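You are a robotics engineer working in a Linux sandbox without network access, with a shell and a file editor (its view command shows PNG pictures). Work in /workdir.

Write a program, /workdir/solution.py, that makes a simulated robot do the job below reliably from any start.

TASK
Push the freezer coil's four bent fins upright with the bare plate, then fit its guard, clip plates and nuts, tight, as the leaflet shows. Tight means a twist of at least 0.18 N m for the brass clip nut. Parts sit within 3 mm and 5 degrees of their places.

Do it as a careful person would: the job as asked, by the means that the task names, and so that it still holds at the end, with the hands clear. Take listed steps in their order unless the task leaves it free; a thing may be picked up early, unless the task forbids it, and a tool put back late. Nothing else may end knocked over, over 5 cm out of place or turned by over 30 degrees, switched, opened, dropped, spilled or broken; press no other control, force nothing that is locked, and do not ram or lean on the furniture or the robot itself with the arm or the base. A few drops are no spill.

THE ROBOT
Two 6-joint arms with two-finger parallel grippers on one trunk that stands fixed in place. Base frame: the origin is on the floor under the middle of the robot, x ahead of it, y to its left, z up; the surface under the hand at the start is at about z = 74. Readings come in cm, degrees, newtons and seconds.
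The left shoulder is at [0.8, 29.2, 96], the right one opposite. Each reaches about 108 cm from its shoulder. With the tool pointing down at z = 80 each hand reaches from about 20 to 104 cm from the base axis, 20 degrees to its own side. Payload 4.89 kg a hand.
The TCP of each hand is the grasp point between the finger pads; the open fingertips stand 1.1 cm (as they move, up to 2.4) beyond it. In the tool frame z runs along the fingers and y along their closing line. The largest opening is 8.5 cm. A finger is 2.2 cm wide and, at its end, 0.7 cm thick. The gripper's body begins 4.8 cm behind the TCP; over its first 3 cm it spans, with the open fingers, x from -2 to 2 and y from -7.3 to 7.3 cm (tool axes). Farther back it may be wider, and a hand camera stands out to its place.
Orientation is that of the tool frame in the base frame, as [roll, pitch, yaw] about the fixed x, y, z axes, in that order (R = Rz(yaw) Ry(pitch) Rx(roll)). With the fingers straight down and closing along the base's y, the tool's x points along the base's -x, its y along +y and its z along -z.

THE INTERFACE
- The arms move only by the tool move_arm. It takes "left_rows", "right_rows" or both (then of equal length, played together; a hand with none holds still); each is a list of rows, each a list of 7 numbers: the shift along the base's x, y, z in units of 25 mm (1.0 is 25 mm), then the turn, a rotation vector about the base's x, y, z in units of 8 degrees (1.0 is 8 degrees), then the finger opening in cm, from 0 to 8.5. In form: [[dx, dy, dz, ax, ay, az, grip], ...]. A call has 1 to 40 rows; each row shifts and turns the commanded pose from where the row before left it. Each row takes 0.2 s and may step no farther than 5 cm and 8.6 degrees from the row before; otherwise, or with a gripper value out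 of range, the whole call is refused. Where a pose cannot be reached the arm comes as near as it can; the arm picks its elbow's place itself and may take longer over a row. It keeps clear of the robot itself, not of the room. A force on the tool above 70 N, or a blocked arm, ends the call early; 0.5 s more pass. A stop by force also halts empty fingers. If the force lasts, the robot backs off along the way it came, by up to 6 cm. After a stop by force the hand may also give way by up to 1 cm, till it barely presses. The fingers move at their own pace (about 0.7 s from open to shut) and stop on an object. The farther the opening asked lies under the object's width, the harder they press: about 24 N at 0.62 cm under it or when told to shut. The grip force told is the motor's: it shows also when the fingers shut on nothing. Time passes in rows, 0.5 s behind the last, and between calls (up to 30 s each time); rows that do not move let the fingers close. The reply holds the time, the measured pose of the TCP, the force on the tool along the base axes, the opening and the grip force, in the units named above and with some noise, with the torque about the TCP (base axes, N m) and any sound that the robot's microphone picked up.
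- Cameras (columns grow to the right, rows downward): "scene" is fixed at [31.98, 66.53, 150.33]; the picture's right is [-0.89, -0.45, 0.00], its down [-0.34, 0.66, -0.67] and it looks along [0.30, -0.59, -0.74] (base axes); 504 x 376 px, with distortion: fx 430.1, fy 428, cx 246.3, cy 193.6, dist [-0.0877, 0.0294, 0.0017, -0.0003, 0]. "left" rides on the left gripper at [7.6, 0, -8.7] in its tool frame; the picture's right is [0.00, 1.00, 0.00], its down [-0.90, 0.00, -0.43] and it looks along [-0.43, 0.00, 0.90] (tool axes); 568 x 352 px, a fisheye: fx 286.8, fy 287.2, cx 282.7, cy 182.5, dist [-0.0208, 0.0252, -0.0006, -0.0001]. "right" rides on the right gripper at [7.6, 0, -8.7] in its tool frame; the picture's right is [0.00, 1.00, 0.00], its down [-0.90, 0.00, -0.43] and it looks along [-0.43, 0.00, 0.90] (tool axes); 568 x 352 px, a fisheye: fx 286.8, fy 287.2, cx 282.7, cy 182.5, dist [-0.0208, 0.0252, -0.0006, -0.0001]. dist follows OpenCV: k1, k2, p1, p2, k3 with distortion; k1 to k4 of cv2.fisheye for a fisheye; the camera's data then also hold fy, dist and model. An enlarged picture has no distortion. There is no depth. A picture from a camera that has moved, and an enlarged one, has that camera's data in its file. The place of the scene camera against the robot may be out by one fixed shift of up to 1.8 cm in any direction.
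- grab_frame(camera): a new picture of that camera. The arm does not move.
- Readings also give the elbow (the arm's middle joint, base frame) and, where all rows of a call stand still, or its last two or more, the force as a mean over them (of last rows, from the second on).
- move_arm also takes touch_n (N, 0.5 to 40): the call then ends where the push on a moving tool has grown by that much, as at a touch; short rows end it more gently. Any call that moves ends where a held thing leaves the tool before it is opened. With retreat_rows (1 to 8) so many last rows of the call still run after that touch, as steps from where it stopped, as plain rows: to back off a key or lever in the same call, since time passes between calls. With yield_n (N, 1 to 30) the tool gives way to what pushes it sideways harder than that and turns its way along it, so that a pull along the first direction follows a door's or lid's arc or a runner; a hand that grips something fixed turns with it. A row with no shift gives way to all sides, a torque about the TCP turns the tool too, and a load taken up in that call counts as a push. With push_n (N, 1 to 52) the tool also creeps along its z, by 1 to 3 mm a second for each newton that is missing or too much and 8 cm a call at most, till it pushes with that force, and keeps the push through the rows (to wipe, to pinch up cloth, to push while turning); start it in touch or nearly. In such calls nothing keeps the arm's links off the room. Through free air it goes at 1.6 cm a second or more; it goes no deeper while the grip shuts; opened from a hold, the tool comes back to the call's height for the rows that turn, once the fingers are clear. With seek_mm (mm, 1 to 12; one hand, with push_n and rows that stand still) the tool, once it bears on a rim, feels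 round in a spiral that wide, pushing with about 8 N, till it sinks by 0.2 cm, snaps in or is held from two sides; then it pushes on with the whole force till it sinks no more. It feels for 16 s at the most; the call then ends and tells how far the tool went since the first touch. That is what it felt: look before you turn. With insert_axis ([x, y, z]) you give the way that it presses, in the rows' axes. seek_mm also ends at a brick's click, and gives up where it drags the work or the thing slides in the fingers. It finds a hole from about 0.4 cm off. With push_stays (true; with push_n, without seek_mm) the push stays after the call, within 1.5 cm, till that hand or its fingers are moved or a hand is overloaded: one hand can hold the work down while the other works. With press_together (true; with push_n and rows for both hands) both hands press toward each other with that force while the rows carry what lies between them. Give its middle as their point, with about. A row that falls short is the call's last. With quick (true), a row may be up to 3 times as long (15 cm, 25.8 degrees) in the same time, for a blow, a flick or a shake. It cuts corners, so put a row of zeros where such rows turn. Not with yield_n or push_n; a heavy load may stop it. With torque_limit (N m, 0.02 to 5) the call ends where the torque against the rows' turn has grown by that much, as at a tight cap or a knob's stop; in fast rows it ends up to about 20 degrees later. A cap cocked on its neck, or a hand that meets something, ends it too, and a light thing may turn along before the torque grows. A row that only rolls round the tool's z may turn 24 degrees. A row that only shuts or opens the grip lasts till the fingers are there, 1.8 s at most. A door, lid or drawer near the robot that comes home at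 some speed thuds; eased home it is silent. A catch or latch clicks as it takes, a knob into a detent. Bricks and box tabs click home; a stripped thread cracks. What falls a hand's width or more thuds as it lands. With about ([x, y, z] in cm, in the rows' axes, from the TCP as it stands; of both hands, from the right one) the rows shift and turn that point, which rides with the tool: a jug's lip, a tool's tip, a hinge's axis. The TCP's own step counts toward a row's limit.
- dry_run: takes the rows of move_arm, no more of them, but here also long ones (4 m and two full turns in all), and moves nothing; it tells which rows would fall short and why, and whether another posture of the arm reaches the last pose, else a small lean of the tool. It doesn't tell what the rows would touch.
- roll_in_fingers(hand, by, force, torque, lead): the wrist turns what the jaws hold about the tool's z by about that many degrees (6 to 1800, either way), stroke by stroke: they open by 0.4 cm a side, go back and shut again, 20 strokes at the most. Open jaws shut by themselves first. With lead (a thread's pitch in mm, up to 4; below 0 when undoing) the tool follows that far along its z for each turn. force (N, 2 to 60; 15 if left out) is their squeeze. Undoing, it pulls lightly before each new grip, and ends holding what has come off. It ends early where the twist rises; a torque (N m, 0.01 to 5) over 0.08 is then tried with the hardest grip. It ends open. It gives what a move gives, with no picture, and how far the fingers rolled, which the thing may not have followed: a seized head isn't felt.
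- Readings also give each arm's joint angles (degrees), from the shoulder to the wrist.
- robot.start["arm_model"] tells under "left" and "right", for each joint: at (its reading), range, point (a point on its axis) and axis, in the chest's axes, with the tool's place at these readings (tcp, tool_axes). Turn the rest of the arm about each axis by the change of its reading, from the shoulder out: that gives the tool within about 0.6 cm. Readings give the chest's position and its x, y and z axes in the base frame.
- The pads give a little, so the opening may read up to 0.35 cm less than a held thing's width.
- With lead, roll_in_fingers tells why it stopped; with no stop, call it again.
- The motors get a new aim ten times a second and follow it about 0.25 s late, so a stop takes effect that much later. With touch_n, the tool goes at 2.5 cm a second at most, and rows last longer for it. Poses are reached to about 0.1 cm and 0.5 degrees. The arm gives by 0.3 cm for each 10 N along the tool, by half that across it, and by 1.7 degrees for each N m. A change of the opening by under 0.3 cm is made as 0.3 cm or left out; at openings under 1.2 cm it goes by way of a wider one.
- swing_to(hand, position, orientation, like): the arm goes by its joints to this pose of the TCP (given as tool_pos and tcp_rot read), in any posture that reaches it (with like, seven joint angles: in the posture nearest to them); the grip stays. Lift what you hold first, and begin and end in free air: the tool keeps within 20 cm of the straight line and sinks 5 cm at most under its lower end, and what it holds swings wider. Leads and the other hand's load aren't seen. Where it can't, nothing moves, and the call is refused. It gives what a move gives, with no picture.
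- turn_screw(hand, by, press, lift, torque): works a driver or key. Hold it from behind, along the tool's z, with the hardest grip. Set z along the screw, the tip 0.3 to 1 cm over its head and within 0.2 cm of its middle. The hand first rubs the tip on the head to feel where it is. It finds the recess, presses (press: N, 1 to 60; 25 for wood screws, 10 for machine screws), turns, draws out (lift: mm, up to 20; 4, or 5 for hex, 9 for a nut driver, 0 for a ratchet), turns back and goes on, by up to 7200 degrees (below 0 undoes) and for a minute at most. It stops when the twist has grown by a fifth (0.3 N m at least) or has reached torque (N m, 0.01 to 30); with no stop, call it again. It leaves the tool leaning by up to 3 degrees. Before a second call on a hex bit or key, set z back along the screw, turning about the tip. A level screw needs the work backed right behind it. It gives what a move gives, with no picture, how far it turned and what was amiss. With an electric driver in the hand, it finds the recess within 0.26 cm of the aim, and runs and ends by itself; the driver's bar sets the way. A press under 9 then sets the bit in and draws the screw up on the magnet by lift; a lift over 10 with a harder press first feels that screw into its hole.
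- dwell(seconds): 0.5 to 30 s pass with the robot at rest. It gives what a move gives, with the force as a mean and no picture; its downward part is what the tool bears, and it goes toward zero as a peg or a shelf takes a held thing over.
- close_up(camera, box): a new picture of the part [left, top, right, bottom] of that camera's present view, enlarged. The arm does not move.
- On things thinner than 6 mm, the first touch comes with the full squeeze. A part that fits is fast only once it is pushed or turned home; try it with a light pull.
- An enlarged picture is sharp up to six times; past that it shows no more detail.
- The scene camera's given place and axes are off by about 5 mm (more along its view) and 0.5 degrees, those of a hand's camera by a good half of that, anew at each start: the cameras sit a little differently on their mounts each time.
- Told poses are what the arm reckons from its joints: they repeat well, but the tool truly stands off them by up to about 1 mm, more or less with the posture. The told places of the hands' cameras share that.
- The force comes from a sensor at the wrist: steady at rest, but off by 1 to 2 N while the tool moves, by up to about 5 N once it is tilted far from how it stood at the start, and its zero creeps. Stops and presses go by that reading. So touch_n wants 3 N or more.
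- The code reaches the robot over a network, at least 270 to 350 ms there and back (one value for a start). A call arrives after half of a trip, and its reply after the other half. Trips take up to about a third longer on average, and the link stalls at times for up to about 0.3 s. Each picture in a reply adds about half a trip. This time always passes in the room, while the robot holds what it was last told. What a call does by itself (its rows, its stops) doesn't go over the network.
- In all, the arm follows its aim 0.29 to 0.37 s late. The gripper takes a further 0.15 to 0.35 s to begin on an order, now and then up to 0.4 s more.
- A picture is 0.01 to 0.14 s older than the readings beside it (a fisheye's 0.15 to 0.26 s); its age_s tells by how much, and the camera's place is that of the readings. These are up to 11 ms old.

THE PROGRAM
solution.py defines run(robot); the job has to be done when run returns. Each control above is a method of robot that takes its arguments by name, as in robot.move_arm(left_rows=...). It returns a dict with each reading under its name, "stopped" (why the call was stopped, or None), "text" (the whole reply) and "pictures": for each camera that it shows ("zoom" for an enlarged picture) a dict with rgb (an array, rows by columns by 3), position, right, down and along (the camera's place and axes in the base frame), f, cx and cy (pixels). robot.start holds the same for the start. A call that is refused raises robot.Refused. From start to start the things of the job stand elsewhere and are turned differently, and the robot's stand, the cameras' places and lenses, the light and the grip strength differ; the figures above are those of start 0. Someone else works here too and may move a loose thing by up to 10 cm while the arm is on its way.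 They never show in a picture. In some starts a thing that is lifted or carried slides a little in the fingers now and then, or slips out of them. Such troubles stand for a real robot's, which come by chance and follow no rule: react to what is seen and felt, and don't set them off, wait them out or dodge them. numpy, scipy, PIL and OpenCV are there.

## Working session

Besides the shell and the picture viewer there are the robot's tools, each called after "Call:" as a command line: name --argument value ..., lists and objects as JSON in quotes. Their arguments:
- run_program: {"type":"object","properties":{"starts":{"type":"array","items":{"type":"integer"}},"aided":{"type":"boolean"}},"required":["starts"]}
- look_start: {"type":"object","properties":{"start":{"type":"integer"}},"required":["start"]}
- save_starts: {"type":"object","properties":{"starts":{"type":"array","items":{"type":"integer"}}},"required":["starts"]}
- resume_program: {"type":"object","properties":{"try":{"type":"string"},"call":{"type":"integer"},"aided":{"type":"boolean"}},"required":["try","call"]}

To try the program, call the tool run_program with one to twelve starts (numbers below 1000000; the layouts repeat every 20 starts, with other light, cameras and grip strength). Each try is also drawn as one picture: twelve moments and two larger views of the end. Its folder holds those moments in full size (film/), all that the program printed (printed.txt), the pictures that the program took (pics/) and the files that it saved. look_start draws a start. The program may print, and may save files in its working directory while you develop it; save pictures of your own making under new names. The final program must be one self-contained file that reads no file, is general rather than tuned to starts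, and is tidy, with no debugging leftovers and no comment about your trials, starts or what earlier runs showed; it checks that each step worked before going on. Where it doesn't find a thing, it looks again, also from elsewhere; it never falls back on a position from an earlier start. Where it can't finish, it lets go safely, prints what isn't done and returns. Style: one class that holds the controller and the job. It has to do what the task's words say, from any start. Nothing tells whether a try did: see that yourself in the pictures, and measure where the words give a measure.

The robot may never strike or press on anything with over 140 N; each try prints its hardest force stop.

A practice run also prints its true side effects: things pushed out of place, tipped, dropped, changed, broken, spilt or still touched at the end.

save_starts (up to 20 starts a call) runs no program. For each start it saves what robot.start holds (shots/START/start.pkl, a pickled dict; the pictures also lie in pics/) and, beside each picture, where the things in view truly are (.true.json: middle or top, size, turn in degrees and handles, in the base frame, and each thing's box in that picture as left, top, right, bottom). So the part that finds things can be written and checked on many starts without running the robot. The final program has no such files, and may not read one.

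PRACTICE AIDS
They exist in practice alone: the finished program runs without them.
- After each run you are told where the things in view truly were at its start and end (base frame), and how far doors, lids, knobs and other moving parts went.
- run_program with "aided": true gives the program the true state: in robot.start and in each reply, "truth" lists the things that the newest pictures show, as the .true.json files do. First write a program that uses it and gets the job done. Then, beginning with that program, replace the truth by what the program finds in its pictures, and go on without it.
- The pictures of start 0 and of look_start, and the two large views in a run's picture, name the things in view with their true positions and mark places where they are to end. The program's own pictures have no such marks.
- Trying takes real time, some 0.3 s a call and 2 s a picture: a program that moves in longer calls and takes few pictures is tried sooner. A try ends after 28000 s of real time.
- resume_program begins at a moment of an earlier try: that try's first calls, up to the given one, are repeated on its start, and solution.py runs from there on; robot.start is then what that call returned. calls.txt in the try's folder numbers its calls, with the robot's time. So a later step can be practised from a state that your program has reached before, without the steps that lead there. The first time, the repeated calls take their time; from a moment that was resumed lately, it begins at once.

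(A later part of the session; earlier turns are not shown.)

```bash
cd /workdir; cat dev/p7_nuts.py dev/p8_job.py
```

```text
    # ---- Finding nuts

    def measure_cast(self, view):
        """Learns the camera's colour cast from what is nearly grey in a picture."""
        colours = view["rgb"][::4, ::4].reshape(-1, 3)
        tints = np.log(colours[(colours.min(1) > 40) & (colours.max(1) < 220)] + 10)
        tints -= tints[:, 1:2]
        for spread in (0.2, 0.15, 0.1, 0.07):
            near = norm(tints - self.cast, axis=1) < spread
            if near.any():
                self.cast = np.median(tints[near], 0)

    def brass_patches(self, view, plane, half, cell, level):
        """The rims of the brass-coloured patches of about a nut's size, as points on a plane."""
        def disc(size):
            return cv2.getStructuringElement(cv2.MORPH_ELLIPSE, (int(size / cell) | 1,) * 2)

        def rims(mask):
            return cv2.findContours(mask, cv2.RETR_EXTERNAL, cv2.CHAIN_APPROX_NONE)[0]

        image, valid = self.plan_view(view, plane, (half, half), cell)
        image = cv2.GaussianBlur(image, (0, 0), 0.8)
        red, green, blue = (np.log(image + 10) - self.cast).transpose(2, 0, 1)
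        brass = green - blue - np.maximum(1.4 * (red - green), 0.55 * (green - red)) > level
        _, labels, stats, _ = cv2.connectedComponentsWithStats(np.uint8((image[..., 1] > 200) & (red < green + 0.12)))
        glare = (stats[labels, cv2.CC_STAT_AREA] * cell ** 2 < 7) & (labels > 0)
        mask = cv2.morphologyEx(np.uint8((brass | glare) & valid), cv2.MORPH_CLOSE, disc(0.1))
        cv2.drawContours(mask, rims(mask), -1, 1, cv2.FILLED)
        patches = []
        for rim in rims(cv2.morphologyEx(mask, cv2.MORPH_OPEN, disc(0.45))):
            sides = np.array(cv2.minAreaRect(rim)[1]) * cell
            left, top, width, height = cv2.boundingRect(rim)
            if 1.2 < sides.min() and 2 < sides.max() < 5 and brass[top:top + height, left:left + width].mean() > 0.04:
                patches.append(carry(plane, np.c_[rim[:, 0] * cell - half, np.zeros(len(rim))]))
        return patches

    def poses_from_rims(self, views, rims):
        """Poses of a nut that may explain its rims in some pictures: the best, that one flipped, and standing."""
        ways = np.array(ring(1, 0, 36))[1:, :2].T
        middle = np.vstack(rims).mean(0)
        extents = [(self.project(view, rim)[0] @ ways).max(0) for view, rim in zip(views, rims)]
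        pixels = [self.project(view, middle)[1] / view["f"] for view in views]

        def misses(step, start):
            hull = carry(start @ nudge(np.r_[step, 0]), NUT_HULL)
            return np.concatenate([((self.project(view, hull)[0] @ ways).max(0) - extent) * pixel
                                   for view, extent, pixel in zip(views, extents, pixels)])

        def solve(start):
            answer = least_squares(misses, np.zeros(5), loss="soft_l1", f_scale=0.03, x_scale=[1, 1, 1, 40, 40],
                                   max_nfev=25, args=(start,))
            return start @ nudge(np.r_[answer.x, 0]), abs(answer.fun).mean()

        nut, miss = min((solve(frame(*middle, yaw, pitch)) for yaw in (0, 90, 180, 270) for pitch in (20, 70, 120)),
                        key=lambda answer: answer[1])
        flipped, flipped_miss = solve(nut @ frame(roll=180))
        return [nut, frame(*nut[:3, 3])] + [flipped] * int(flipped_miss < miss + 0.015)

    def fit_nut_end(self, views, nut):
        """Fits the end of a nut that faces the cameras. A nut that nearly stands is taken to stand."""
        facing = [(inv(nut) @ view["camera"])[2, 3] for view in views]
        side = np.sign(max(facing, key=abs))
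        views = [view for view, height in zip(views, facing) if side * height > 4] or views
        model = NUT.outline if side > 0 else NUT_BACK
        nut, share = self.fit(views, model, nut, (0.2, 0.2, 0.2, 5, 5, 0.01), (0.3, 0.2, 0.1))
        if tilt_of(nut) < 5:
            return self.fit(views, model, frame(*nut[:3, 3]), (0.1, 0.1, 0.1, 0.01, 0.01, 0.01), (0.1,))
        return nut, share

    def nut_in(self, views, spot):
        """The pose of the nut that two pictures show near a spot, or None."""
        found = [(None, 0.6)]
        for level in (0.16, 0.25, 0.35):
            patches = [self.brass_patches(view, frame(*spot), 4.0, 0.03, level) for view in views]
            if all(patches) and max(share for _, share in found) < 0.9:
                rims = [min(rims, key=lambda rim: norm(rim.mean(0) - spot)) for rims in patches]
                found += [self.fit_nut_end(views, nut) for nut in self.poses_from_rims(views, rims)]
        return max(found, key=lambda answer: answer[1])[0]

    def measure_nut(self, spot):
        """Looks at a spot from two free sides. Returns the pose of the nut there, or None."""
        def cost(yaw):
            pose = self.within_reach("right", self.view_pose(spot, 29, yaw_of(self.coil["right"]) + yaw, 6, 24))
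            sight = np.linspace(spot, carry(pose, CAMERA), 20)[2:]
            return self.awkwardness("right", pose, NUT.opening) + 2 * self.overlap("right", sight, 1.5)

        yaws = sorted(range(-150, 151, 15), key=cost)
        yaws = yaws[0], next(yaw for yaw in yaws if abs(wrap(yaw - yaws[0])) >= 75)
        points = spot + np.array(rectangle(3.2, 3.2))
        return self.nut_in([self.visit("right", points, 29, yaw, 6, 24, 90) for yaw in yaws], spot)

    def find_nut(self, taken):
        """The pose of a nut that is not on one of the taken studs."""
        coil = self.coil["right"]
        self.set_grip("right", NUT.opening)
        for x, y in self.lost + NUT.lookouts:
            view = self.visit("right", carry(coil @ frame(x, y, -6), rectangle(14, 14)), 34, 0, 0, 8, 95)
            self.measure_cast(view)
            for z in (BOARD_TOP + 1, 1.2):
                for rim in self.brass_patches(view, coil @ frame(x, y, z), 18, 0.08, 0.28):
                    spot = rim.mean(0)
                    place = carry(inv(coil), spot)
                    on_coil = (abs(place[:2]) < (11, 15.5)).all()
                    fitted = any(norm((place - stud[:3, 3])[:2]) < 2 for stud in taken)
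                    if on_coil == (z > 0) and place[0] > -23 and not fitted:
                        nut = self.measure_nut(spot)
                        if nut is not None:
                            return nut
        raise Unfinished("no loose nut was found")

    # ---- Fitting nuts

    def plan_nut(self, nut):
        """How to grip a nut, and where to set it down first if it cannot go straight to a stud."""
        def hold(spin, lean):
            return frame(z=0.3, yaw=spin) @ frame(pitch=lean) @ frame(z=1.45) @ DOWN

        def easiest(place, lean):
            poses = [place @ hold(spin, lean) for spin in range(0, 360, 10)]
            costs = [self.awkwardness("right", pose, NUT.opening) if pose[2, 2] < -0.3 else np.inf for pose in poses]
            return min(costs), poses[np.argmin(costs)]

        plans = []
        if tilt_of(nut) < 1:
            cost, grasp = easiest(nut, 0)
            plans.append((cost - 1.5, grasp, None))
        for lean in range(-140, 141, 10):
            cost, grasp = easiest(nut, lean)
            for extra, rest in ((0, self.coil["right"] @ NUT_REST), (8, self.coil["right"] @ NUT_SIDE_REST)):
                if cost < np.inf:
                    rest_cost, release = easiest(rest, lean)
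                    plans.append((cost + rest_cost + extra, grasp, release))
        cost, grasp, release = min(plans, key=lambda plan: plan[0])
        self.log("plan", round(cost, 2), "tilt", tilt_of(nut), "at", (inv(self.coil["right"]) @ nut)[:3, 3], "grasp z", grasp[:3, 2], yaw_of(grasp), release is not None and (release[:3, 2], yaw_of(release)))
        return grasp, release

    def take_nut(self, taken):
        """Picks up a nut along its axis; one that lies awkwardly is first stood on a clip plate's pad."""
        nut = self.find_nut(taken)
        for _ in range(4):
            grasp, release = self.plan_nut(nut)
            self.travel("right", grasp @ frame(z=-4), 88.5)
            self.pick(NUT, nut, grasp)
            if release is None:
                return
            spot = (release @ self.held)[:3, 3]
            self.travel("right", frame(z=1.2) @ release, 88.5)
            self.move("right", frame(z=-0.4) @ release, 1.0, touch_n=3.5)
            self.release("right", NUT.opening)
            nut = self.measure_nut(spot)
            if nut is None:
                raise Unfinished("a nut did not stay where it was set down")
        raise Unfinished("a nut could not be stood upright")

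    def start_nut(self, seat):
        """Sets the held nut on the tip of a stud."""
        def over(height):
            tool = seat @ frame(z=height) @ DOWN
            return frame(*carry(seat, (0, 0, height)) - (tool @ self.held)[:3, 3]) @ tool

        self.travel("right", over(1.8), 88.5)
        for height in (1.8, 1.4):
            self.sight_held()
            self.go("right", over(height), 4)
        short = self.lower("right", over(0.6), 0.6)
        self.log("nut short", short)

    def nut_height(self, seat, guess):
        """How high above its seat the right camera sees a nut on a stud, or None."""
        expected = seat @ frame(z=guess)
        view = self.look("right", corners(expected, NUT.outline))
        nut, share = self.fit([view], NUT.outline, expected, (0.03, 0.03, 0.5, 1, 1, 0.01), (0.5, 0.25, 0.1))
        return (inv(seat) @ nut)[2, 3] if share > 0.5 else None

    def visit_stud(self, number):
        """Goes over a stud. Returns its nut's seat, and how high above that a nut is seen, if any."""
        seat = self.coil["right"] @ STUDS[number] @ NUT_SEAT
        self.set_grip("right", NUT.opening)
        self.travel("right", seat @ frame(z=6) @ DOWN)
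        return seat, self.nut_height(seat, 0.3)

    def roll_nut(self, seat, height, turns, torque):
        """Screws a nut on or back. Returns its new height, and whether the twist rose to the torque."""
        self.state = self.robot.roll_in_fingers(hand="right", by=360 * turns, lead=turns / abs(turns), torque=torque)
        firm = "twist" in (self.state["stopped"] or "")
        self.aim["right"], self.grip["right"] = self.tool("right"), self.opening("right")
        self.release("right", NUT.opening, 0)
        height = self.nut_height(seat, max(0, height - 0.08 * turns))
        if height is None:
            raise Unfinished("the nut came off its stud")
        self.go("right", seat @ frame(z=height + 1.75) @ DOWN, 3)
        self.log("nut height", height, firm)
        return height, firm

    def fit_nut(self, number):
        self.check_coil("right")
        seat, height = self.visit_stud(number)
        if height is None:
            self.take_nut(STUDS[:number])
            self.start_nut(seat)
            height = 0.6
        else:
            self.lower("right", seat @ frame(z=height + 1.75) @ DOWN, 0, 2.5)
        for torque in NUT_TORQUES:
            height, firm = self.roll_nut(seat, height, 3, torque)
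            if firm and height < NUT_GAP:
                self.tight.add(number)
                break
            if firm:
                height, _ = self.roll_nut(seat, height, -1, 2 * torque)
        self.release("right", NUT.opening)

    def nut_tight(self, number):
        height = self.visit_stud(number)[1] if number in self.tight else None
        return height is not None and height < NUT_GAP

    # ---- The job

    def attempt(self, hand, action, *arguments):
        """Does something with one hand, the other out of its way. After a mishap the hand lets go."""
        mishaps = Unfinished, self.robot.Refused
        try:
            self.park(OTHER[hand])
            return action(*arguments)
        except mishaps as mishap:
            print(f"Mishap: {mishap}.")
            self.log("MISHAP", mishap)
            with suppress(*mishaps):
                self.let_go(hand)

    def persist(self, hand, step, check, *arguments):
        """Does a step, and again from a fresh look while its check fails. Returns whether it worked."""
        self.lost, self.missed = [], []
        for _ in range(9):
            self.attempt(hand, step, *arguments)
            if self.attempt(hand, check, *arguments):
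                return True
        return False

    def work(self):
        steps = {"finding the coil with the left camera": ("left", self.survey, self.knows_coil, "left"),
                 "finding the coil with the right camera": ("right", self.survey, self.knows_coil, "right"),
                 "straightening the fins and putting the bare plate back": ("right", self.straighten_fins, self.fins_done),
                 "fitting the guard": ("left", self.fit_guard, self.guard_seated),
                 "fitting the left clip plate": ("right", self.fit_clip, self.clip_seated, 0),
                 "fitting the right clip plate": ("right", self.fit_clip, self.clip_seated, 1),
                 "tightening the left nut": ("right", self.fit_nut, self.nut_tight, 0),
                 "tightening the right nut": ("right", self.fit_nut, self.nut_tight, 1)}
        done = list(takewhile(lambda name: self.persist(*steps[name]), steps))
        undone = [name for name, (hand, _, check, *arguments) in steps.items()
                  if name not in done or not self.attempt(hand, check, *arguments)]
        for hand in SIDES:
            self.attempt(hand, self.park, hand)
        print(f"Not done: {'; '.join(undone)}." if undone else "The job is done.")


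def run(robot):
    CoilFitter(robot).work()
```

```bash
cd /workdir; cat dev/p2_motion.py dev/p6_parts.py
```

```text
    # ---- Moving

    def tool(self, hand):
        roll, pitch, yaw = self.state[hand + "_tcp_rot"]
        return frame(*self.state[hand + "_tool_pos"], yaw, pitch, roll)

    def force(self, hand):
        return np.array(self.state[hand + "_contact_force"])

    def opening(self, hand):
        return self.state[hand + "_opening"]

    def play(self, hand, rows, **options):
        """Plays rows and keeps track of the commanded pose. Returns why they stopped, if they did."""
        aim = self.aim[hand]
        for first in range(0, len(rows), 40):
            batch = [[float(value) for value in row] for row in rows[first:first + 40]]
            self.state = self.robot.move_arm(**{hand + "_rows": batch}, **options)
            for row in np.array(batch):
                aim[:3, 3] += 2.5 * row[:3]
                aim[:3, :3] = nudge(8 * row)[:3, :3] @ aim[:3, :3]
            if self.state["stopped"]:
                break
        tool = self.tool(hand)
        if self.state["stopped"] or norm(tool[:3, 3] - aim[:3, 3]) > 0.12:
            aim[:3, 3] = tool[:3, 3]
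        else:
            aim[:3, 3] += 0.2 * (tool[:3, 3] - aim[:3, 3])
        if norm(turn_of(inv(aim) @ tool)) > 0.7:
            aim[:3, :3] = tool[:3, :3]
        if "left the tool" in (self.state["stopped"] or ""):
            raise Unfinished("a part slipped out of the fingers")
        return self.state["stopped"]

    def wrist(self, hand, pose):
        """The arm's heading at a tool pose, and points along its wrist from the hand to the forearm."""
        centre = carry(pose, (0, 0, -24.2))
        x, y, _ = centre - ARM_BASES[hand]
        heading = np.arctan2(y, x) + SIDES[hand] * np.arcsin(min(1, 13.4 / np.hypot(x, y)))
        across = np.array([-np.sin(heading), np.cos(heading), 0])
        ahead = np.cross(pose[:3, 2], across)
        corner = centre - 10 * ahead / norm(ahead)
        return np.degrees(heading), np.array([centre, *[corner + SIDES[hand] * k * across for k in (0, 6.7, 13.4)]])

    def wrist_yaw(self, hand, pose):
        """The arm's heading at a tool pose, and how far the hand is turned from it."""
        heading = self.wrist(hand, pose)[0]
        return heading, wrap(yaw_of(pose) - heading)

    def overreach(self, hand, pose):
        return max(0, norm(self.wrist(hand, pose)[1][-1] - ARM_BASES[hand]) - ARM_REACH)

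    def cramp(self, hand, pose):
        """How much farther ahead a pose has to lie for the arm to clear the trunk and the other arm."""
        x, y, z = self.wrist(hand, pose)[1][0]
        circles = ((ARM_BASES[hand], np.interp(z, (102, 124), (28, 21))), (ARM_BASES[OTHER[hand]], 33))
        return max(x, 25, *[base[0] + np.sqrt(max(0, radius ** 2 - (y - base[1]) ** 2)) for base, radius in circles]) - x

    def within_reach(self, hand, pose):
        """A pose, shifted as far as it is out of reach or too near the robot."""
        inward = (ARM_BASES[hand] - pose[:3, 3]) * [1, 1, 0]
        for _ in range(60):
            if self.overreach(hand, pose):
                pose = frame(*0.5 * inward / norm(inward)) @ pose
        return frame(self.cramp(hand, pose)) @ pose

    def overlap(self, hand, centres, radii):
        """How deep the deepest of some balls lies in what stands on the bench."""
        boxes = np.array(list(self.boxes))
        points = carry(inv(self.coil[hand]), centres)[:, None]
        outside = np.maximum(boxes[:, :3] - points, points - boxes[:, 3:6])
        gaps = norm(np.maximum(outside, 0), axis=2) + np.minimum(outside.max(2), 0)
        return max(0, ((np.reshape(radii, (-1, 1)) - gaps) * boxes[:, 6]).max())

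    def crowding(self, hand, pose, opening):
        """How deep the hand, the wrist and a held part would lie in what stands on the bench."""
        finger = FINGER_BALLS + [0, opening / 2, 0, 0]
        balls = np.vstack([finger, finger * [1, -1, 1, 1], BODY_BALLS])
        if self.part and self.part.hand == hand:
            balls = np.vstack([balls, np.insert(carry(self.held, self.part.outline[:, :3]), 3, 0.35, axis=1)])
        return self.overlap(hand, np.vstack([carry(pose, balls[:, :3]), self.wrist(hand, pose)[1]]),
                            np.r_[balls[:, 3], [7.0] * 4])

    def awkwardness(self, hand, pose, opening):
        """A cost for coming to a pose along the fingers: crowding, reach, lean, twist and earlier misses."""
        way = [pose @ frame(z=-back) for back in (0, 2, 4)]
        blocked = max(self.crowding(hand, step, opening) + self.overreach(hand, step) + self.cramp(hand, step) / 4
                      for step in way)
        lean = 180 - tilt_of(pose)
        twist = abs(self.wrist_yaw(hand, pose)[1])
        misses = sum(1 + (abs(np.diag(inv(pose) @ grasp)).min() > 0.97)
                     for grasp in self.missed if norm((pose - grasp)[:3, 3]) < 1.5)
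        return 10 * blocked + (lean / 45) ** 4 + lean / 90 + twist / 900 + max(0, twist - 160) + misses

    def way(self, hand, start, goal, stride):
        """Poses along the straight way between two; it turns by the side that unwinds the wrist."""
        shift = goal[:3, 3] - start[:3, 3]
        swing = sum(self.wrist_yaw(hand, goal)) - sum(self.wrist_yaw(hand, start))
        tilt = turn_of(inv(frame(yaw=swing) @ start) @ goal)
        count = int(np.ceil(max(norm(shift) / stride, (abs(swing) + norm(tilt)) / 7.5, 1e-3)))
        poses = []
        for share in np.linspace(0, 1, count + 1):
            poses.append(frame(yaw=swing * share) @ start @ nudge(np.r_[0, 0, 0, tilt * share]))
            poses[-1][:3, 3] = start[:3, 3] + share * shift
        return poses

    def rows_to(self, hand, goal, speed):
        way = self.way(hand, self.aim[hand], goal, 0.2 * speed)
        return [[*(b - a)[:3, 3] / 2.5, *turn_of(b @ inv(a)) / 8, self.grip[hand]] for a, b in zip(way, way[1:])]

    def rest(self, hand, count=2):
        return [[0, 0, 0, 0, 0, 0, self.grip[hand]]] * count

    def move(self, hand, goal, speed=15.0, **options):
        return self.play(hand, self.rows_to(hand, goal, speed) + self.rest(hand), **options)

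    def shift(self, hand, step, speed=8.0, **options):
        return self.move(hand, frame(*step) @ self.aim[hand], speed, **options)

    def go(self, hand, goal, speed=15.0, slack=1.0):
        """A move through free air that has to arrive."""
        stopped = self.move(hand, goal, speed)
        if stopped or norm(self.tool(hand)[:3, 3] - goal[:3, 3]) > slack:
            raise Unfinished(f"the {hand} hand did not arrive ({stopped or 'out of reach'})")

    def travel(self, hand, goal, height=0.0, slack=1.0):
        """Goes up to a height that clears what stands on the bench, across, and down."""
        start = self.aim[hand].copy()
        if norm(goal - start) < 0.1:
            return
        height = max(height, goal[2, 3], start[2, 3])
        for height in np.arange(height, height + 17, 2):
            up, over = (self.within_reach(hand, frame(z=height - pose[2, 3]) @ pose) for pose in (start, goal))
            if hand not in self.coil or not any(self.crowding(hand, pose, self.grip[hand])
                                                for pose in self.way(hand, up, over, 2.0)):
                break
        for pose in (up, over, goal):
            if norm(pose - self.aim[hand]) > 0.05:
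                self.go(hand, pose, slack=slack)

    def lower(self, hand, goal, beyond=0.3, speed=1.0):
        """Goes to a pose and a little beyond it, till it touches. Returns how far short it stopped."""
        heading = (goal - self.aim[hand])[:3, 3]
        heading /= norm(heading)
        self.move(hand, frame(*beyond * heading) @ goal, speed, touch_n=3.5)
        return heading @ (goal - self.tool(hand))[:3, 3]

    def park(self, hand):
        middle = next(iter(self.coil.values()))[1, 3] if self.coil else 0.0
        self.travel(hand, frame(40, middle + SIDES[hand] * 48, 110) @ DOWN, 105, 10)

    # ---- Gripping

    def set_grip(self, hand, opening):
        if self.grip[hand] != opening:
            self.grip[hand] = opening
            self.play(hand, self.rest(hand, 5))

    def holding(self):
        return self.part is not None and self.opening(self.part.hand) > self.grip[self.part.hand] + 0.08

    def pick(self, part, pose, grasp):
        """Goes on along the fingers to a grasp, grips a part, and lifts it a little."""
        hand = part.hand
        self.missed.append(grasp)
        self.set_grip(hand, part.opening)
        if self.lower(hand, grasp, part.depth, 1.5) > 0.4:
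            raise Unfinished(f"the fingers met something on their way to the {part.name}")
        if self.state["stopped"]:
            self.move(hand, self.aim[hand] @ frame(z=-0.1), 1.0)
        self.set_grip(hand, max(0.0, part.width - 0.7))
        self.part, self.held, self.origin = part, inv(self.tool(hand)) @ pose, pose
        if not self.holding() or abs(self.opening(hand) - part.width) > 0.4:
            raise Unfinished(f"the fingers missed the {part.name}")
        self.missed.pop()
        self.shift(hand, (0, 0, 2.5), 3)

    def release(self, hand, opening, back=4.0):
        """Opens the fingers and draws them back."""
        self.set_grip(hand, opening)
        self.part, self.lost = None, [(inv(self.coil[hand]) @ self.tool(hand))[:2, 3]]
        self.move(hand, self.aim[hand] @ frame(z=-back), 5)

    def let_go(self, hand):
        """Sets down what the hand may hold where it was taken from, opens, and goes up."""
        with suppress(Unfinished):
            if self.holding() and norm((self.tool(hand) @ self.held - self.origin)[:3, 3]) > 0.3:
                self.travel(hand, frame(z=4) @ self.origin @ inv(self.held))
        with suppress(Unfinished):
            if self.holding():
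                self.shift(hand, (0, 0, -18), 2.5, touch_n=3.5)
        if self.part:
            self.release(hand, min(8.5, self.opening(hand) + 1.4))
        self.move(hand, self.within_reach(hand, frame(z=4) @ self.aim[hand] @ frame(z=-3)), 5)

    # ---- The guard and the clip plates

    def take(self, part, pose, goals, rests=()):
        """Picks up a flat part for one of some goals or, if that is too awkward, for a rest. Returns that place."""
        def cost(choice):
            (hold, hold_cost), (place, place_cost) = choice
            ends = pose @ hold, release_pose(coil @ place, hold)
            return hold_cost + place_cost + sum(self.awkwardness(hand, end @ frame(z=-0.9), part.opening) for end in ends)

        hand, coil = part.hand, self.coil[part.hand]
        places = [(goal, 0) for goal in goals] + [(rest, 4) for rest in rests if norm(coil @ rest - pose) > 2]
        (hold, _), (place, _) = choice = min(product(part.holds, places), key=cost)
        self.log("take", part.name, "cost %.1f" % cost(choice), "hold", hold[:3, 3], turn_of(hold @ DOWN), "place", place[:3, 3])
        self.travel(hand, pose @ hold @ frame(z=-6), 95)
        view = self.look(hand, corners(pose, part.outline))
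        pose, share = self.fit([view], part.outline, pose, (0.1, 0.1, 0.07, 0.7, 0.7, 1), (0.4, 0.2, 0.1))
        if share < 0.5:
            raise Unfinished(f"the {part.name} is no longer where it was seen")
        self.set_grip(hand, part.opening)
        self.go(hand, pose @ hold @ frame(z=-3))
        self.pick(part, pose, pose @ hold)
        self.sight_held()
        return coil @ place

    def set_down(self, place, heights, opening):
        """Carries the held part over a place, sights it at falling heights, and sets it down."""
        part = self.part
        self.travel(part.hand, frame(z=heights[0]) @ place @ inv(self.held), 88.5)
        for height in heights[1:]:
            self.sight_held()
            self.go(part.hand, frame(z=height) @ place @ inv(self.held), 4)
        short = self.lower(part.hand, release_pose(place, inv(self.held)), 0.3 * (part is GUARD))
        self.log("short", short)
        if short > 0.35:
            self.shift(part.hand, (0, 0, 1.5), 3)
            raise Unfinished(f"the {part.name} met something above its place")
        self.release(part.hand, opening, 5)

    def seated(self, part, seat, distance):
        """Whether the camera sees a part in its seat."""
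        seat = self.coil[part.hand] @ seat
        view = self.visit(part.hand, corners(seat, part.outline), distance, 0, -10, 12, 90)
        pose, share = self.fit([view], part.outline, seat, (0.5, 0.5, 0.5, 2, 2, 2), (0.5, 0.25, 0.1))
        error = inv(seat) @ pose
        return share > 0.45 and norm(error[:2, 3]) < 0.22 and abs(error[2, 3]) < 0.3 and norm(turn_of(error)) < 2.5

    def fit_guard(self):
        self.boxes.add(STANDING_PLATE_BOX)
        self.check_coil("left")
        seat = self.take(GUARD, self.find(GUARD)[0], [GUARD_SEAT, GUARD_SEAT @ frame(yaw=180)])
        self.set_down(seat, (2.2, 1.3, 1.1), GUARD.opening)

    def guard_seated(self):
        return self.seated(GUARD, GUARD_SEAT, 28)

    def fit_clip(self, number):
        self.boxes.add(GUARD_TAB_BOX)
        self.check_coil("right")
        coil = self.coil["right"]
        clip = max(self.find(CLIP, STUDS[:number]), key=lambda pose: carry(inv(coil) @ pose, (3, 0, 0)) @ (0, 0.03, 1))
        place = self.take(CLIP, clip, [STUDS[number]], CLIP_RESTS)
        if any(norm(inv(coil) @ clip - stand) < 2 for stand in STANDS):
            # Crosswise to the edges that it passes over, a plate that falls stays the right way up.
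            for y, z, speed in ((-26, -1.4, 8), (-26, 3.6, 8), (-8, 3.6, 15)):
                self.go("right", coil @ frame(3, y, z, 90) @ frame(-3.35) @ inv(self.held), speed)
        self.set_down(place, (2.4, 1.7, 1.5), 4.9)

    def clip_seated(self, number):
        return self.seated(CLIP, STUDS[number], 22)
```

```bash
cd /workdir; cat dev/hook.py dev/off.py dev/lg.sh; ls runs | tail -20; ls runs/025_start107; grep -n "CHECKPOINT\|plan \|MISHAP" runs/025_start107/log.txt | head -30 | cut -c1-260
```

```text
# ======== development hooks
import pickle, base64, time
from PIL import Image as _Im
np.set_printoptions(precision=2,suppress=True,linewidth=170)
class Stop(Exception): pass
class Dev(CoilFitter):
    quiet=False; stepno=0; done_steps=0; skip=(); last=99; drops={}; gone=0; due=None
    def __init__(s,robot,saved=None):
        s.logf=open('log.txt','w'); s.nv=0; s.calls=0; s.views=[]
        class W:
            def __getattr__(w,k):
                a=getattr(robot,k)
                if k=='Refused' or not callable(a): return a
                def f(**kw):
                    s.calls+=1; r=a(**kw)
                    if k!='close_up' and k!='grab_frame':
                        h=kw.get('hand') or ('left' if 'left_rows' in kw else 'right')
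                        opts={a:b for a,b in kw.items() if not a.endswith('_rows') and a!='hand'}
                        extra=[l for l in r['text'].split('\n') if not l.startswith(('time_s','left_','right_','chest','left joints','right joints'))]
                        if k!='dry_run': s.log('   .',k[:4],h[0],opts or '',np.array(r[h+'_tool_pos']),np.array(r[h+'_tcp_rot']),'F',r[h+'_contact_force'],'T',r[h+'_ft_torque'],'op',r[h+'_opening'],r[h+'_gripper_force'],r['stopped'] or '',extra or '')
                    return r
                return f
        if saved:
            s.__dict__.update(pickle.loads(base64.b64decode(saved))); s.robot=W(); s.state=dict(robot.start)
            for l in s.lens.values(): l['rgb']=np.zeros(l['rgb'],np.uint8)
        else: super().__init__(W())
    def log(s,*a): print(s.calls,'%.0fs'%getattr(s,'state',{}).get('time_s',0),*a,file=s.logf,flush=True)
    def checkpoint(s,name):
        d={k:v for k,v in s.__dict__.items() if k not in('robot','state','logf','views','stepno','skip','last','drops','slides')}
        d['lens']={h:{**{k:l[k] for k in('f','cx','cy')},'rgb':l['rgb'].shape} for h,l in s.lens.items()}
        open(f'ck_{name}.txt','w').write(base64.b64encode(pickle.dumps(d)).decode()); s.log('CHECKPOINT',name)
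    def look(s,hand,points=None):
        v=super().look(hand,points); s.nv+=1; v['n']=s.nv
        pickle.dump({**v,'rgb':cv2.imencode('.png',v['rgb'].astype(np.uint8))[1],'mount':s.mount[hand],'coil':s.coil.get(hand)},open(f'v{s.nv:03d}.pkl','wb'))
        s.log('look',hand,s.nv); return v
    def fit(s,views,model,pose,spread,reaches,calibrate=False):
        P,sh=super().fit(views,model,pose,spread,reaches,calibrate)
        if s.quiet: return P,sh
        name=([k for k,v in globals().items() if (v is model or getattr(v,'outline',0) is model) and k.isupper()]+['?'])[0]
        d=inv(pose)@P
        s.log('fit',name,[v['n'] for v in views],'share %.2f'%sh,'at',P[:3,3],'yaw %.2f'%yaw_of(P),'step',d[:3,3],turn_of(d),('mount '+str(s.mount[views[0]['hand']][:3,3])+str(turn_of(s.mount[views[0]['hand']]))) if calibrate else '')
        pickle.dump((name,model,P),open(f'f{views[-1]["n"]:03d}.pkl','ab'))
        return P,sh
    def search(s,view,model,*a,**k):
        r=super().search(view,model,*a,**k)
        s.log('search',view['n'],[(round(float(c),2),np.round(p[:2,3],1).tolist(),round(yaw_of(p))) for c,p in r]); return r
    def persist(s,hand,step,check,*a):
        s.stepno+=1
        if s.stepno<=s.done_steps or s.stepno in s.skip: return True
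        if s.stepno>s.last: raise Stop
        r=super().persist(hand,step,check,*a)
        if r: s.done_steps=s.stepno; s.checkpoint(str(s.stepno))
        return r
    def locate(s,part,views,spot):
        s.quiet=True; t=time.time()
        try: r=super().locate(part,views,spot)
        finally: s.quiet=False
        s.log('LOCATE',part.name,[v['n'] for v in views],spot.round(2).tolist(),len(r),'%.0fs'%(time.time()-t))
        for i,P in enumerate(r): pickle.dump((str(i),part.outline,P),open(f'f{views[-1]["n"]:03d}.pkl','ab'))
        return r
    def watch_blade(s):
        r=super().watch_blade(); s.log('watch',r,s.held[:3,3],turn_of(s.held@DOWN)); return r
    def regrip_blade(s):
        s.log('REGRIP'); super().regrip_blade()
    slides={}; measures=0
    def measure_blade(s):
        super().measure_blade(); s.measures+=1
        if s.measures in s.slides:
            dz,dx=s.slides[s.measures]; held=s.held; spot=s.coil['right']@frame(-2,12.6)
            s.travel('right',spot@frame(z=1)@BLADE_HOLD); s.lower('right',spot@BLADE_HOLD,1); s.set_grip('right',1.0)
            s.go('right',spot@frame(z=dz)@BLADE_HOLD@frame(pitch=dx),2.5); s.set_grip('right',0.0); s.log('INJECTED slide',dz,dx); s.state['right_opening']=0.2
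    def pick(s,part,pose,grasp):
        s.gone=0; L=s.drops.get(part.name); s.due=L.pop(0) if L else None
        return super().pick(part,pose,grasp)
    def play(s,hand,rows,**o):
        if s.due is not None and s.part and s.part.hand==hand:
            for i,r in enumerate(rows):
                s.gone+=2.5*norm(r[:3])
                if s.gone>s.due:
                    s.due=None; op=s.opening(hand)+1.3; g=s.grip[hand]
                    super().play(hand,[[*r[:6],g if k<i-1 else op] for k,r in enumerate(rows[:i+1])]+[[0,0,0,0,0,0,op]]*5)
                    s.log('INJECTED',s.part.name,(inv(s.coil[hand])@s.tool(hand))[:3,3])
                    super().play(hand,[[0,0,0,0,0,0,g]]*4)
                    raise Unfinished('injected drop of '+s.part.name)
        return super().play(hand,rows,**o)
def dev_run(robot,**k):
    s=Dev(robot,SAVED); s.__dict__.update(k)
    try: s.work()
    except Stop: s.park('left'); s.park('right'); print('STOP')
    print(s.calls,s.state['time_s'])
def rng_of(robot): return np.random.default_rng(int(robot.start['pictures']['left']['rgb'].sum()) if 'left' in robot.start.get('pictures',{}) else None)
def dev_resume(robot,**k):
    s=Dev(robot,SAVED); s.__dict__.update(k); s.aim={h:s.tool(h) for h in SIDES}; s.grip={h:min(8.5,s.opening(h)) for h in SIDES}
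    try: s.work()
    except Stop: s.park('left'); s.park('right'); print('STOP')
    print(s.calls,s.state['time_s'])
import sys,os; sys.path.insert(0,'/workdir/dev'); os.chdir('/workdir')
import glob,pickle,time
src=''.join(open(f).read() for f in sorted(glob.glob('/workdir/dev/p[0-9]_*.py')))
exec(compile(src,'core','exec'))
from truth import things,start
from mont import mont
np.set_printoptions(precision=2,suppress=True,linewidth=170)
class Fake:
    def __init__(s,st): s.start=st
def startview(F,st,h):
    p=st['pictures'][h];f=250.;c=np.array([360,200.])
    K=np.array([[p['f'],0,p['cx']],[0,p['fy'],p['cy']],[0,0,1]])
    m=cv2.fisheye.initUndistortRectifyMap(K,np.array(p['dist']),np.eye(3),np.array([[f,0,c[0]],[0,f,c[1]],[0,0,1]]),(720,380),cv2.CV_32FC1)
    cam=np.eye(4);cam[:3]=np.column_stack([p[k] for k in('right','down','along','position')]);cam[:3,:3]=Rotation.from_matrix(cam[:3,:3]).as_matrix()
    return dict(hand=h,tool=F.tool(h),opening=8.5,camera=cam,rgb=cv2.remap(p['rgb'],*m,cv2.INTER_LINEAR,borderMode=cv2.BORDER_REPLICATE).astype(np.float32),f=f,centre=c)
def overlay(F,view,model,pose,scale=1,im=None,col=(255,0,255),gamma=1):
    if im is None: im=cv2.resize((255*(view['rgb']/255)**gamma).astype(np.uint8),None,fx=scale,fy=scale,interpolation=cv2.INTER_CUBIC)
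    a,b=(((F.project(view,carry(pose,e))[0]+.5)*scale-.5) for e in(model[:,:3],model[:,3:6]))
    v=F.visible(view,carry(pose,(model[:,:3]+model[:,3:6])/2))
    for p,q,k in zip(a,b,v):
        if k and max(abs(p).max(),abs(q).max())<1e4: cv2.line(im,tuple(((p*.8+q*.2)*16).astype(int)),tuple(((q*.8+p*.2)*16).astype(int)),col,1,cv2.LINE_AA,4)
    return im
def loadview(d,n):
    v=pickle.load(open(f'/workdir/runs/{d}/v{n:03d}.pkl','rb')); v['rgb']=cv2.imdecode(v['rgb'],1).astype(np.float32); return v
def fitter(v=None):
    F=CoilFitter(Fake(start(0)))
    if v is not None: F.mount[v['hand']]=v['mount']
    return F
def fits(d,n):
    out=[]
    try:
        f=open(f'/workdir/runs/{d}/f{n:03d}.pkl','rb')
        while True: out.append(pickle.load(f))
    except (EOFError,FileNotFoundError): return out
def show(items,cols=3,out='/tmp/a.png',scale=1,over=True,gamma=1):
    ims=[]
    for d,n in items:
        v=loadview(d,n);F=fitter(v);im=(255*(v['rgb']/255)**gamma).astype(np.uint8)
        if over:
            last={}
            for name,m,P in fits(d,n): last[name]=(m,P)
            for m,P in last.values(): im=overlay(F,v,m,P,im=im)
        ims.append(im)
    mont(ims,out,cols,scale,[f'{d} {n}' for d,n in items])
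def rect(v,plane,half,cell,gamma=1,grid=1):
    im=fitter(v).plan_view(v,plane,half,cell)[0]; im=(255*(im/255)**gamma).astype(np.uint8).copy()
    if grid:
        xs=np.arange(-(half[0]//grid)*grid,half[0],grid);ys=np.arange(-(half[1]//grid)*grid,half[1],grid)
        for a in xs:
            x=int(round((a+half[0])/cell)); cv2.putText(im,f'{a:g}',(x+1,10),0,.33,(255,0,0))
            for b in ys: cv2.drawMarker(im,(x,int(round((b+half[1])/cell))),(255,0,0),0,3)
        for b in ys: cv2.putText(im,f'{b:g}',(0,int(round((b+half[1])/cell))-1),0,.33,(255,0,0))
    return im
#!/bin/bash
# lg.sh run from to
awk -v a=$2 -v b=$3 '$1>=a&&$1<=b' /workdir/runs/$1/log.txt | grep -v ' look ' | sed 's/stopped in row.*/STOP/; s/ T \[[^]]*\]//; s/  */ /g; s/{.touch_n.: [0-9.]*}/t/' | cut -c1-${4:-150}
018_start87
019_start87
020_start87
021_start71
022_start100
022_start101
022_start102
022_start103
022_start104
022_start105
023_start102
024_start104
025_start106
025_start107
025_start114
025_start115
025_start117
025_start119
025_start123
025_start125
calls.txt
ck_1.txt
ck_2.txt
ck_3.txt
ck_4.txt
ck_5.txt
ck_6.txt
f002.pkl
f003.pkl
f004.pkl
f005.pkl
f006.pkl
f007.pkl
f008.pkl
f009.pkl
f010.pkl
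f011.pkl
f012.pkl
f013.pkl
f014.pkl
f015.pkl
f016.pkl
f018.pkl
f019.pkl
f021.pkl
f023.pkl
f024.pkl
f026.pkl
f028.pkl
f030.pkl
f032.pkl
f034.pkl
f035.pkl
f036.pkl
f038.pkl
f039.pkl
f042.pkl
f043.pkl
f044.pkl
f045.pkl
f046.pkl
f047.pkl
f048.pkl
f051.pkl
f052.pkl
f053.pkl
f054.pkl
f055.pkl
f056.pkl
f057.pkl
f060.pkl
f061.pkl
f062.pkl
f063.pkl
f064.pkl
f065.pkl
f066.pkl
f067.pkl
f069.pkl
f070.pkl
f071.pkl
f072.pkl
f073.pkl
f074.pkl
f075.pkl
f076.pkl
f077.pkl
f078.pkl
f079.pkl
f080.pkl
f082.pkl
f083.pkl
f084.pkl
f085.pkl
f086.pkl
f087.pkl
f088.pkl
f089.pkl
f090.pkl
f091.pkl
f092.pkl
f093.pkl
f095.pkl
f096.pkl
f097.pkl
f098.pkl
f099.pkl
f100.pkl
f101.pkl
f102.pkl
f103.pkl
f104.pkl
f105.pkl
f106.pkl
f108.pkl
f109.pkl
f110.pkl
f111.pkl
f112.pkl
f113.pkl
f114.pkl
f115.pkl
f116.pkl
f117.pkl
f118.pkl
f119.pkl
f121.pkl
f122.pkl
f123.pkl
f124.pkl
f125.pkl
f126.pkl
f129.pkl
f130.pkl
f131.pkl
f132.pkl
f133.pkl
f134.pkl
f135.pkl
f136.pkl
f137.pkl
f138.pkl
f139.pkl
f141.pkl
f142.pkl
f143.pkl
f144.pkl
f145.pkl
f146.pkl
f147.pkl
f148.pkl
f149.pkl
f150.pkl
f151.pkl
f152.pkl
f154.pkl
f155.pkl
f156.pkl
f157.pkl
f158.pkl
f159.pkl
f160.pkl
f161.pkl
f162.pkl
f163.pkl
f164.pkl
f165.pkl
f167.pkl
f168.pkl
f169.pkl
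f170.pkl
f171.pkl
f172.pkl
f173.pkl
f174.pkl
f175.pkl
f176.pkl
f178.pkl
f179.pkl
f180.pkl
f181.pkl
film
film.png
log.txt
pics
printed.txt
solution.py
v001.pkl
v002.pkl
v003.pkl
v004.pkl
v005.pkl
v006.pkl
v007.pkl
v008.pkl
v009.pkl
v010.pkl
v011.pkl
v012.pkl
v013.pkl
v014.pkl
v015.pkl
v016.pkl
v017.pkl
v018.pkl
v019.pkl
v020.pkl
v021.pkl
v022.pkl
v023.pkl
v024.pkl
v025.pkl
v026.pkl
v027.pkl
v028.pkl
v029.pkl
v030.pkl
v031.pkl
v032.pkl
v033.pkl
v034.pkl
v035.pkl
v036.pkl
v037.pkl
v038.pkl
v039.pkl
v040.pkl
v041.pkl
v042.pkl
v043.pkl
v044.pkl
v045.pkl
v046.pkl
v047.pkl
v048.pkl
v049.pkl
v050.pkl
v051.pkl
v052.pkl
v053.pkl
v054.pkl
v055.pkl
v056.pkl
v057.pkl
v058.pkl
v059.pkl
v060.pkl
v061.pkl
v062.pkl
v063.pkl
v064.pkl
v065.pkl
v066.pkl
v067.pkl
v068.pkl
v069.pkl
v070.pkl
v071.pkl
v072.pkl
v073.pkl
v074.pkl
v075.pkl
v076.pkl
v077.pkl
v078.pkl
v079.pkl
v080.pkl
v081.pkl
v082.pkl
v083.pkl
v084.pkl
v085.pkl
v086.pkl
v087.pkl
v088.pkl
v089.pkl
v090.pkl
v091.pkl
v092.pkl
v093.pkl
v094.pkl
v095.pkl
v096.pkl
v097.pkl
v098.pkl
v099.pkl
v100.pkl
v101.pkl
v102.pkl
v103.pkl
v104.pkl
v105.pkl
v106.pkl
v107.pkl
v108.pkl
v109.pkl
v110.pkl
v111.pkl
v112.pkl
v113.pkl
v114.pkl
v115.pkl
v116.pkl
v117.pkl
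v118.pkl
v119.pkl
v120.pkl
v121.pkl
v122.pkl
v123.pkl
v124.pkl
v125.pkl
v126.pkl
v127.pkl
v128.pkl
v129.pkl
v130.pkl
v131.pkl
v132.pkl
v133.pkl
v134.pkl
v135.pkl
v136.pkl
v137.pkl
v138.pkl
v139.pkl
v140.pkl
v141.pkl
v142.pkl
v143.pkl
v144.pkl
v145.pkl
v146.pkl
v147.pkl
v148.pkl
v149.pkl
v150.pkl
v151.pkl
v152.pkl
v153.pkl
v154.pkl
v155.pkl
v156.pkl
v157.pkl
v158.pkl
v159.pkl
v160.pkl
v161.pkl
v162.pkl
v163.pkl
v164.pkl
v165.pkl
v166.pkl
v167.pkl
v168.pkl
v169.pkl
v170.pkl
v171.pkl
v172.pkl
v173.pkl
v174.pkl
v175.pkl
v176.pkl
v177.pkl
v178.pkl
v179.pkl
v180.pkl
v181.pkl
41:27 53s CHECKPOINT 1
74:49 98s CHECKPOINT 2
240:178 465s CHECKPOINT 3
285:212 552s CHECKPOINT 4
334:250 639s CHECKPOINT 5
382:287 720s CHECKPOINT 6
409:302 748s plan 8.68 tilt 94.41574136299427 at [-19.65 -13.53  -6.61] grasp z [ 0.08 -0.03 -1.  ] -169.4115758272214 (array([-0., -0., -1.]), np.float64(8.830657659087974))
433:318 792s plan 8.09 tilt 90.04916014139029 at [-14.   -20.06  -5.63] grasp z [ 0.   -0.03 -1.  ] 8.013141735348007 (array([-0., -0., -1.]), np.float64(8.830657659087974))
456:334 832s plan 8.1 tilt 90.94615144343965 at [-13.97 -19.99  -5.7 ] grasp z [-0.02  0.04 -1.  ] 8.783791133661042 (array([-0., -0., -1.]), np.float64(8.830657659087974))
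479:350 872s plan 8.1 tilt 89.97412923010809 at [-14.   -19.45  -5.58] grasp z [-0.01  0.04 -1.  ] 8.97943074487997 (array([-0., -0., -1.]), np.float64(8.830657659087974))
504:366 912s MISHAP a nut could not be stood upright
528:381 943s plan 8.09 tilt 90.20889839251188 at [-14.12 -19.88  -5.67] grasp z [-0.01  0.04 -1.  ] 9.275929497421313 (array([-0., -0., -1.]), np.float64(8.865149449773504))
551:397 983s plan 8.09 tilt 89.89419754631447 at [-13.98 -20.16  -5.62] grasp z [ 0.01 -0.03 -1.  ] 8.72363578170891 (array([-0., -0., -1.]), np.float64(8.865149449773504))
574:413 1023s plan 8.09 tilt 90.20221833794363 at [-13.85 -19.84  -5.72] grasp z [ 0.   -0.03 -1.  ] 10.57383046640783 (array([-0., -0., -1.]), np.float64(8.865149449773504))
599:429 1063s plan 8.1 tilt 89.76971413439998 at [-13.98 -19.95  -5.68] grasp z [-0.01  0.06 -1.  ] 10.701207601300705 (array([-0., -0., -1.]), np.float64(8.865149449773504))
622:445 1103s MISHAP a nut could not be stood upright
646:460 1134s plan 8.09 tilt 89.85213327830937 at [-14.   -20.21  -5.62] grasp z [ 0.01 -0.03 -1.  ] 8.40960486508951 (array([-0., -0., -1.]), np.float64(8.892178211471679))
669:476 1174s plan 8.1 tilt 89.6372554855281 at [-13.97 -20.39  -5.6 ] grasp z [-0.    0.05 -1.  ] 9.639933136256275 (array([-0., -0., -1.]), np.float64(8.892178211471679))
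692:492 1213s plan 8.1 tilt 90.97259488096415 at [-13.86 -20.33  -5.67] grasp z [-0.03  0.05 -1.  ] 9.211716493204506 (array([-0., -0., -1.]), np.float64(8.892178211471679))
718:508 1253s plan 8.09 tilt 89.72372470190587 at [-13.93 -19.94  -5.71] grasp z [ 0.01 -0.03 -1.  ] 9.277073394563676 (array([-0., -0., -1.]), np.float64(8.892178211471679))
741:524 1293s MISHAP a nut could not be stood upright
765:539 1324s plan 8.11 tilt 89.75963150326182 at [-14.05 -19.8   -5.66] grasp z [ 0.01 -0.06 -1.  ] 9.429211057423345 (array([-0., -0., -1.]), np.float64(8.872811104848346))
788:555 1364s plan 8.11 tilt 90.10777867451979 at [-14.05 -20.26  -5.63] grasp z [ 0.01 -0.07 -1.  ] 9.539704865586755 (array([-0., -0., -1.]), np.float64(8.872811104848346))
812:571 1404s plan 8.11 tilt 93.59364870532544 at [-13.86 -19.07  -5.48] grasp z [-0.06 -0.04 -1.  ] 7.766601346877644 (array([-0., -0., -1.]), np.float64(8.872811104848346))
836:587 1444s plan 8.09 tilt 89.54781490927608 at [-13.86 -20.63  -5.68] grasp z [ 0.    0.04 -1.  ] 9.330936347258515 (array([-0., -0., -1.]), np.float64(8.872811104848346))
859:603 1483s MISHAP a nut could not be stood upright
884:619 1516s plan 8.1 tilt 89.72966674878556 at [-13.91 -19.83  -5.63] grasp z [-0.    0.05 -1.  ] 8.943352774636647 (array([-0., -0., -1.]), np.float64(8.872937393170348))
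907:635 1555s plan 7.56 tilt 90.89999711460104 at [-13.97 -21.08  -5.63] grasp z [-0.66  0.01 -0.75] 8.955576906512558 (array([ 0.01,  0.77, -0.64]), np.float64(88.87292373536178))
911:638 1570s MISHAP the fingers met something on their way to the nut
935:653 1600s plan 9.12 tilt 94.71644669822969 at [-14.01 -21.13  -5.55] grasp z [-0.09  0.03 -1.  ] 8.4266008335315 (array([-0., -0., -1.]), np.float64(8.859457522129679))
```

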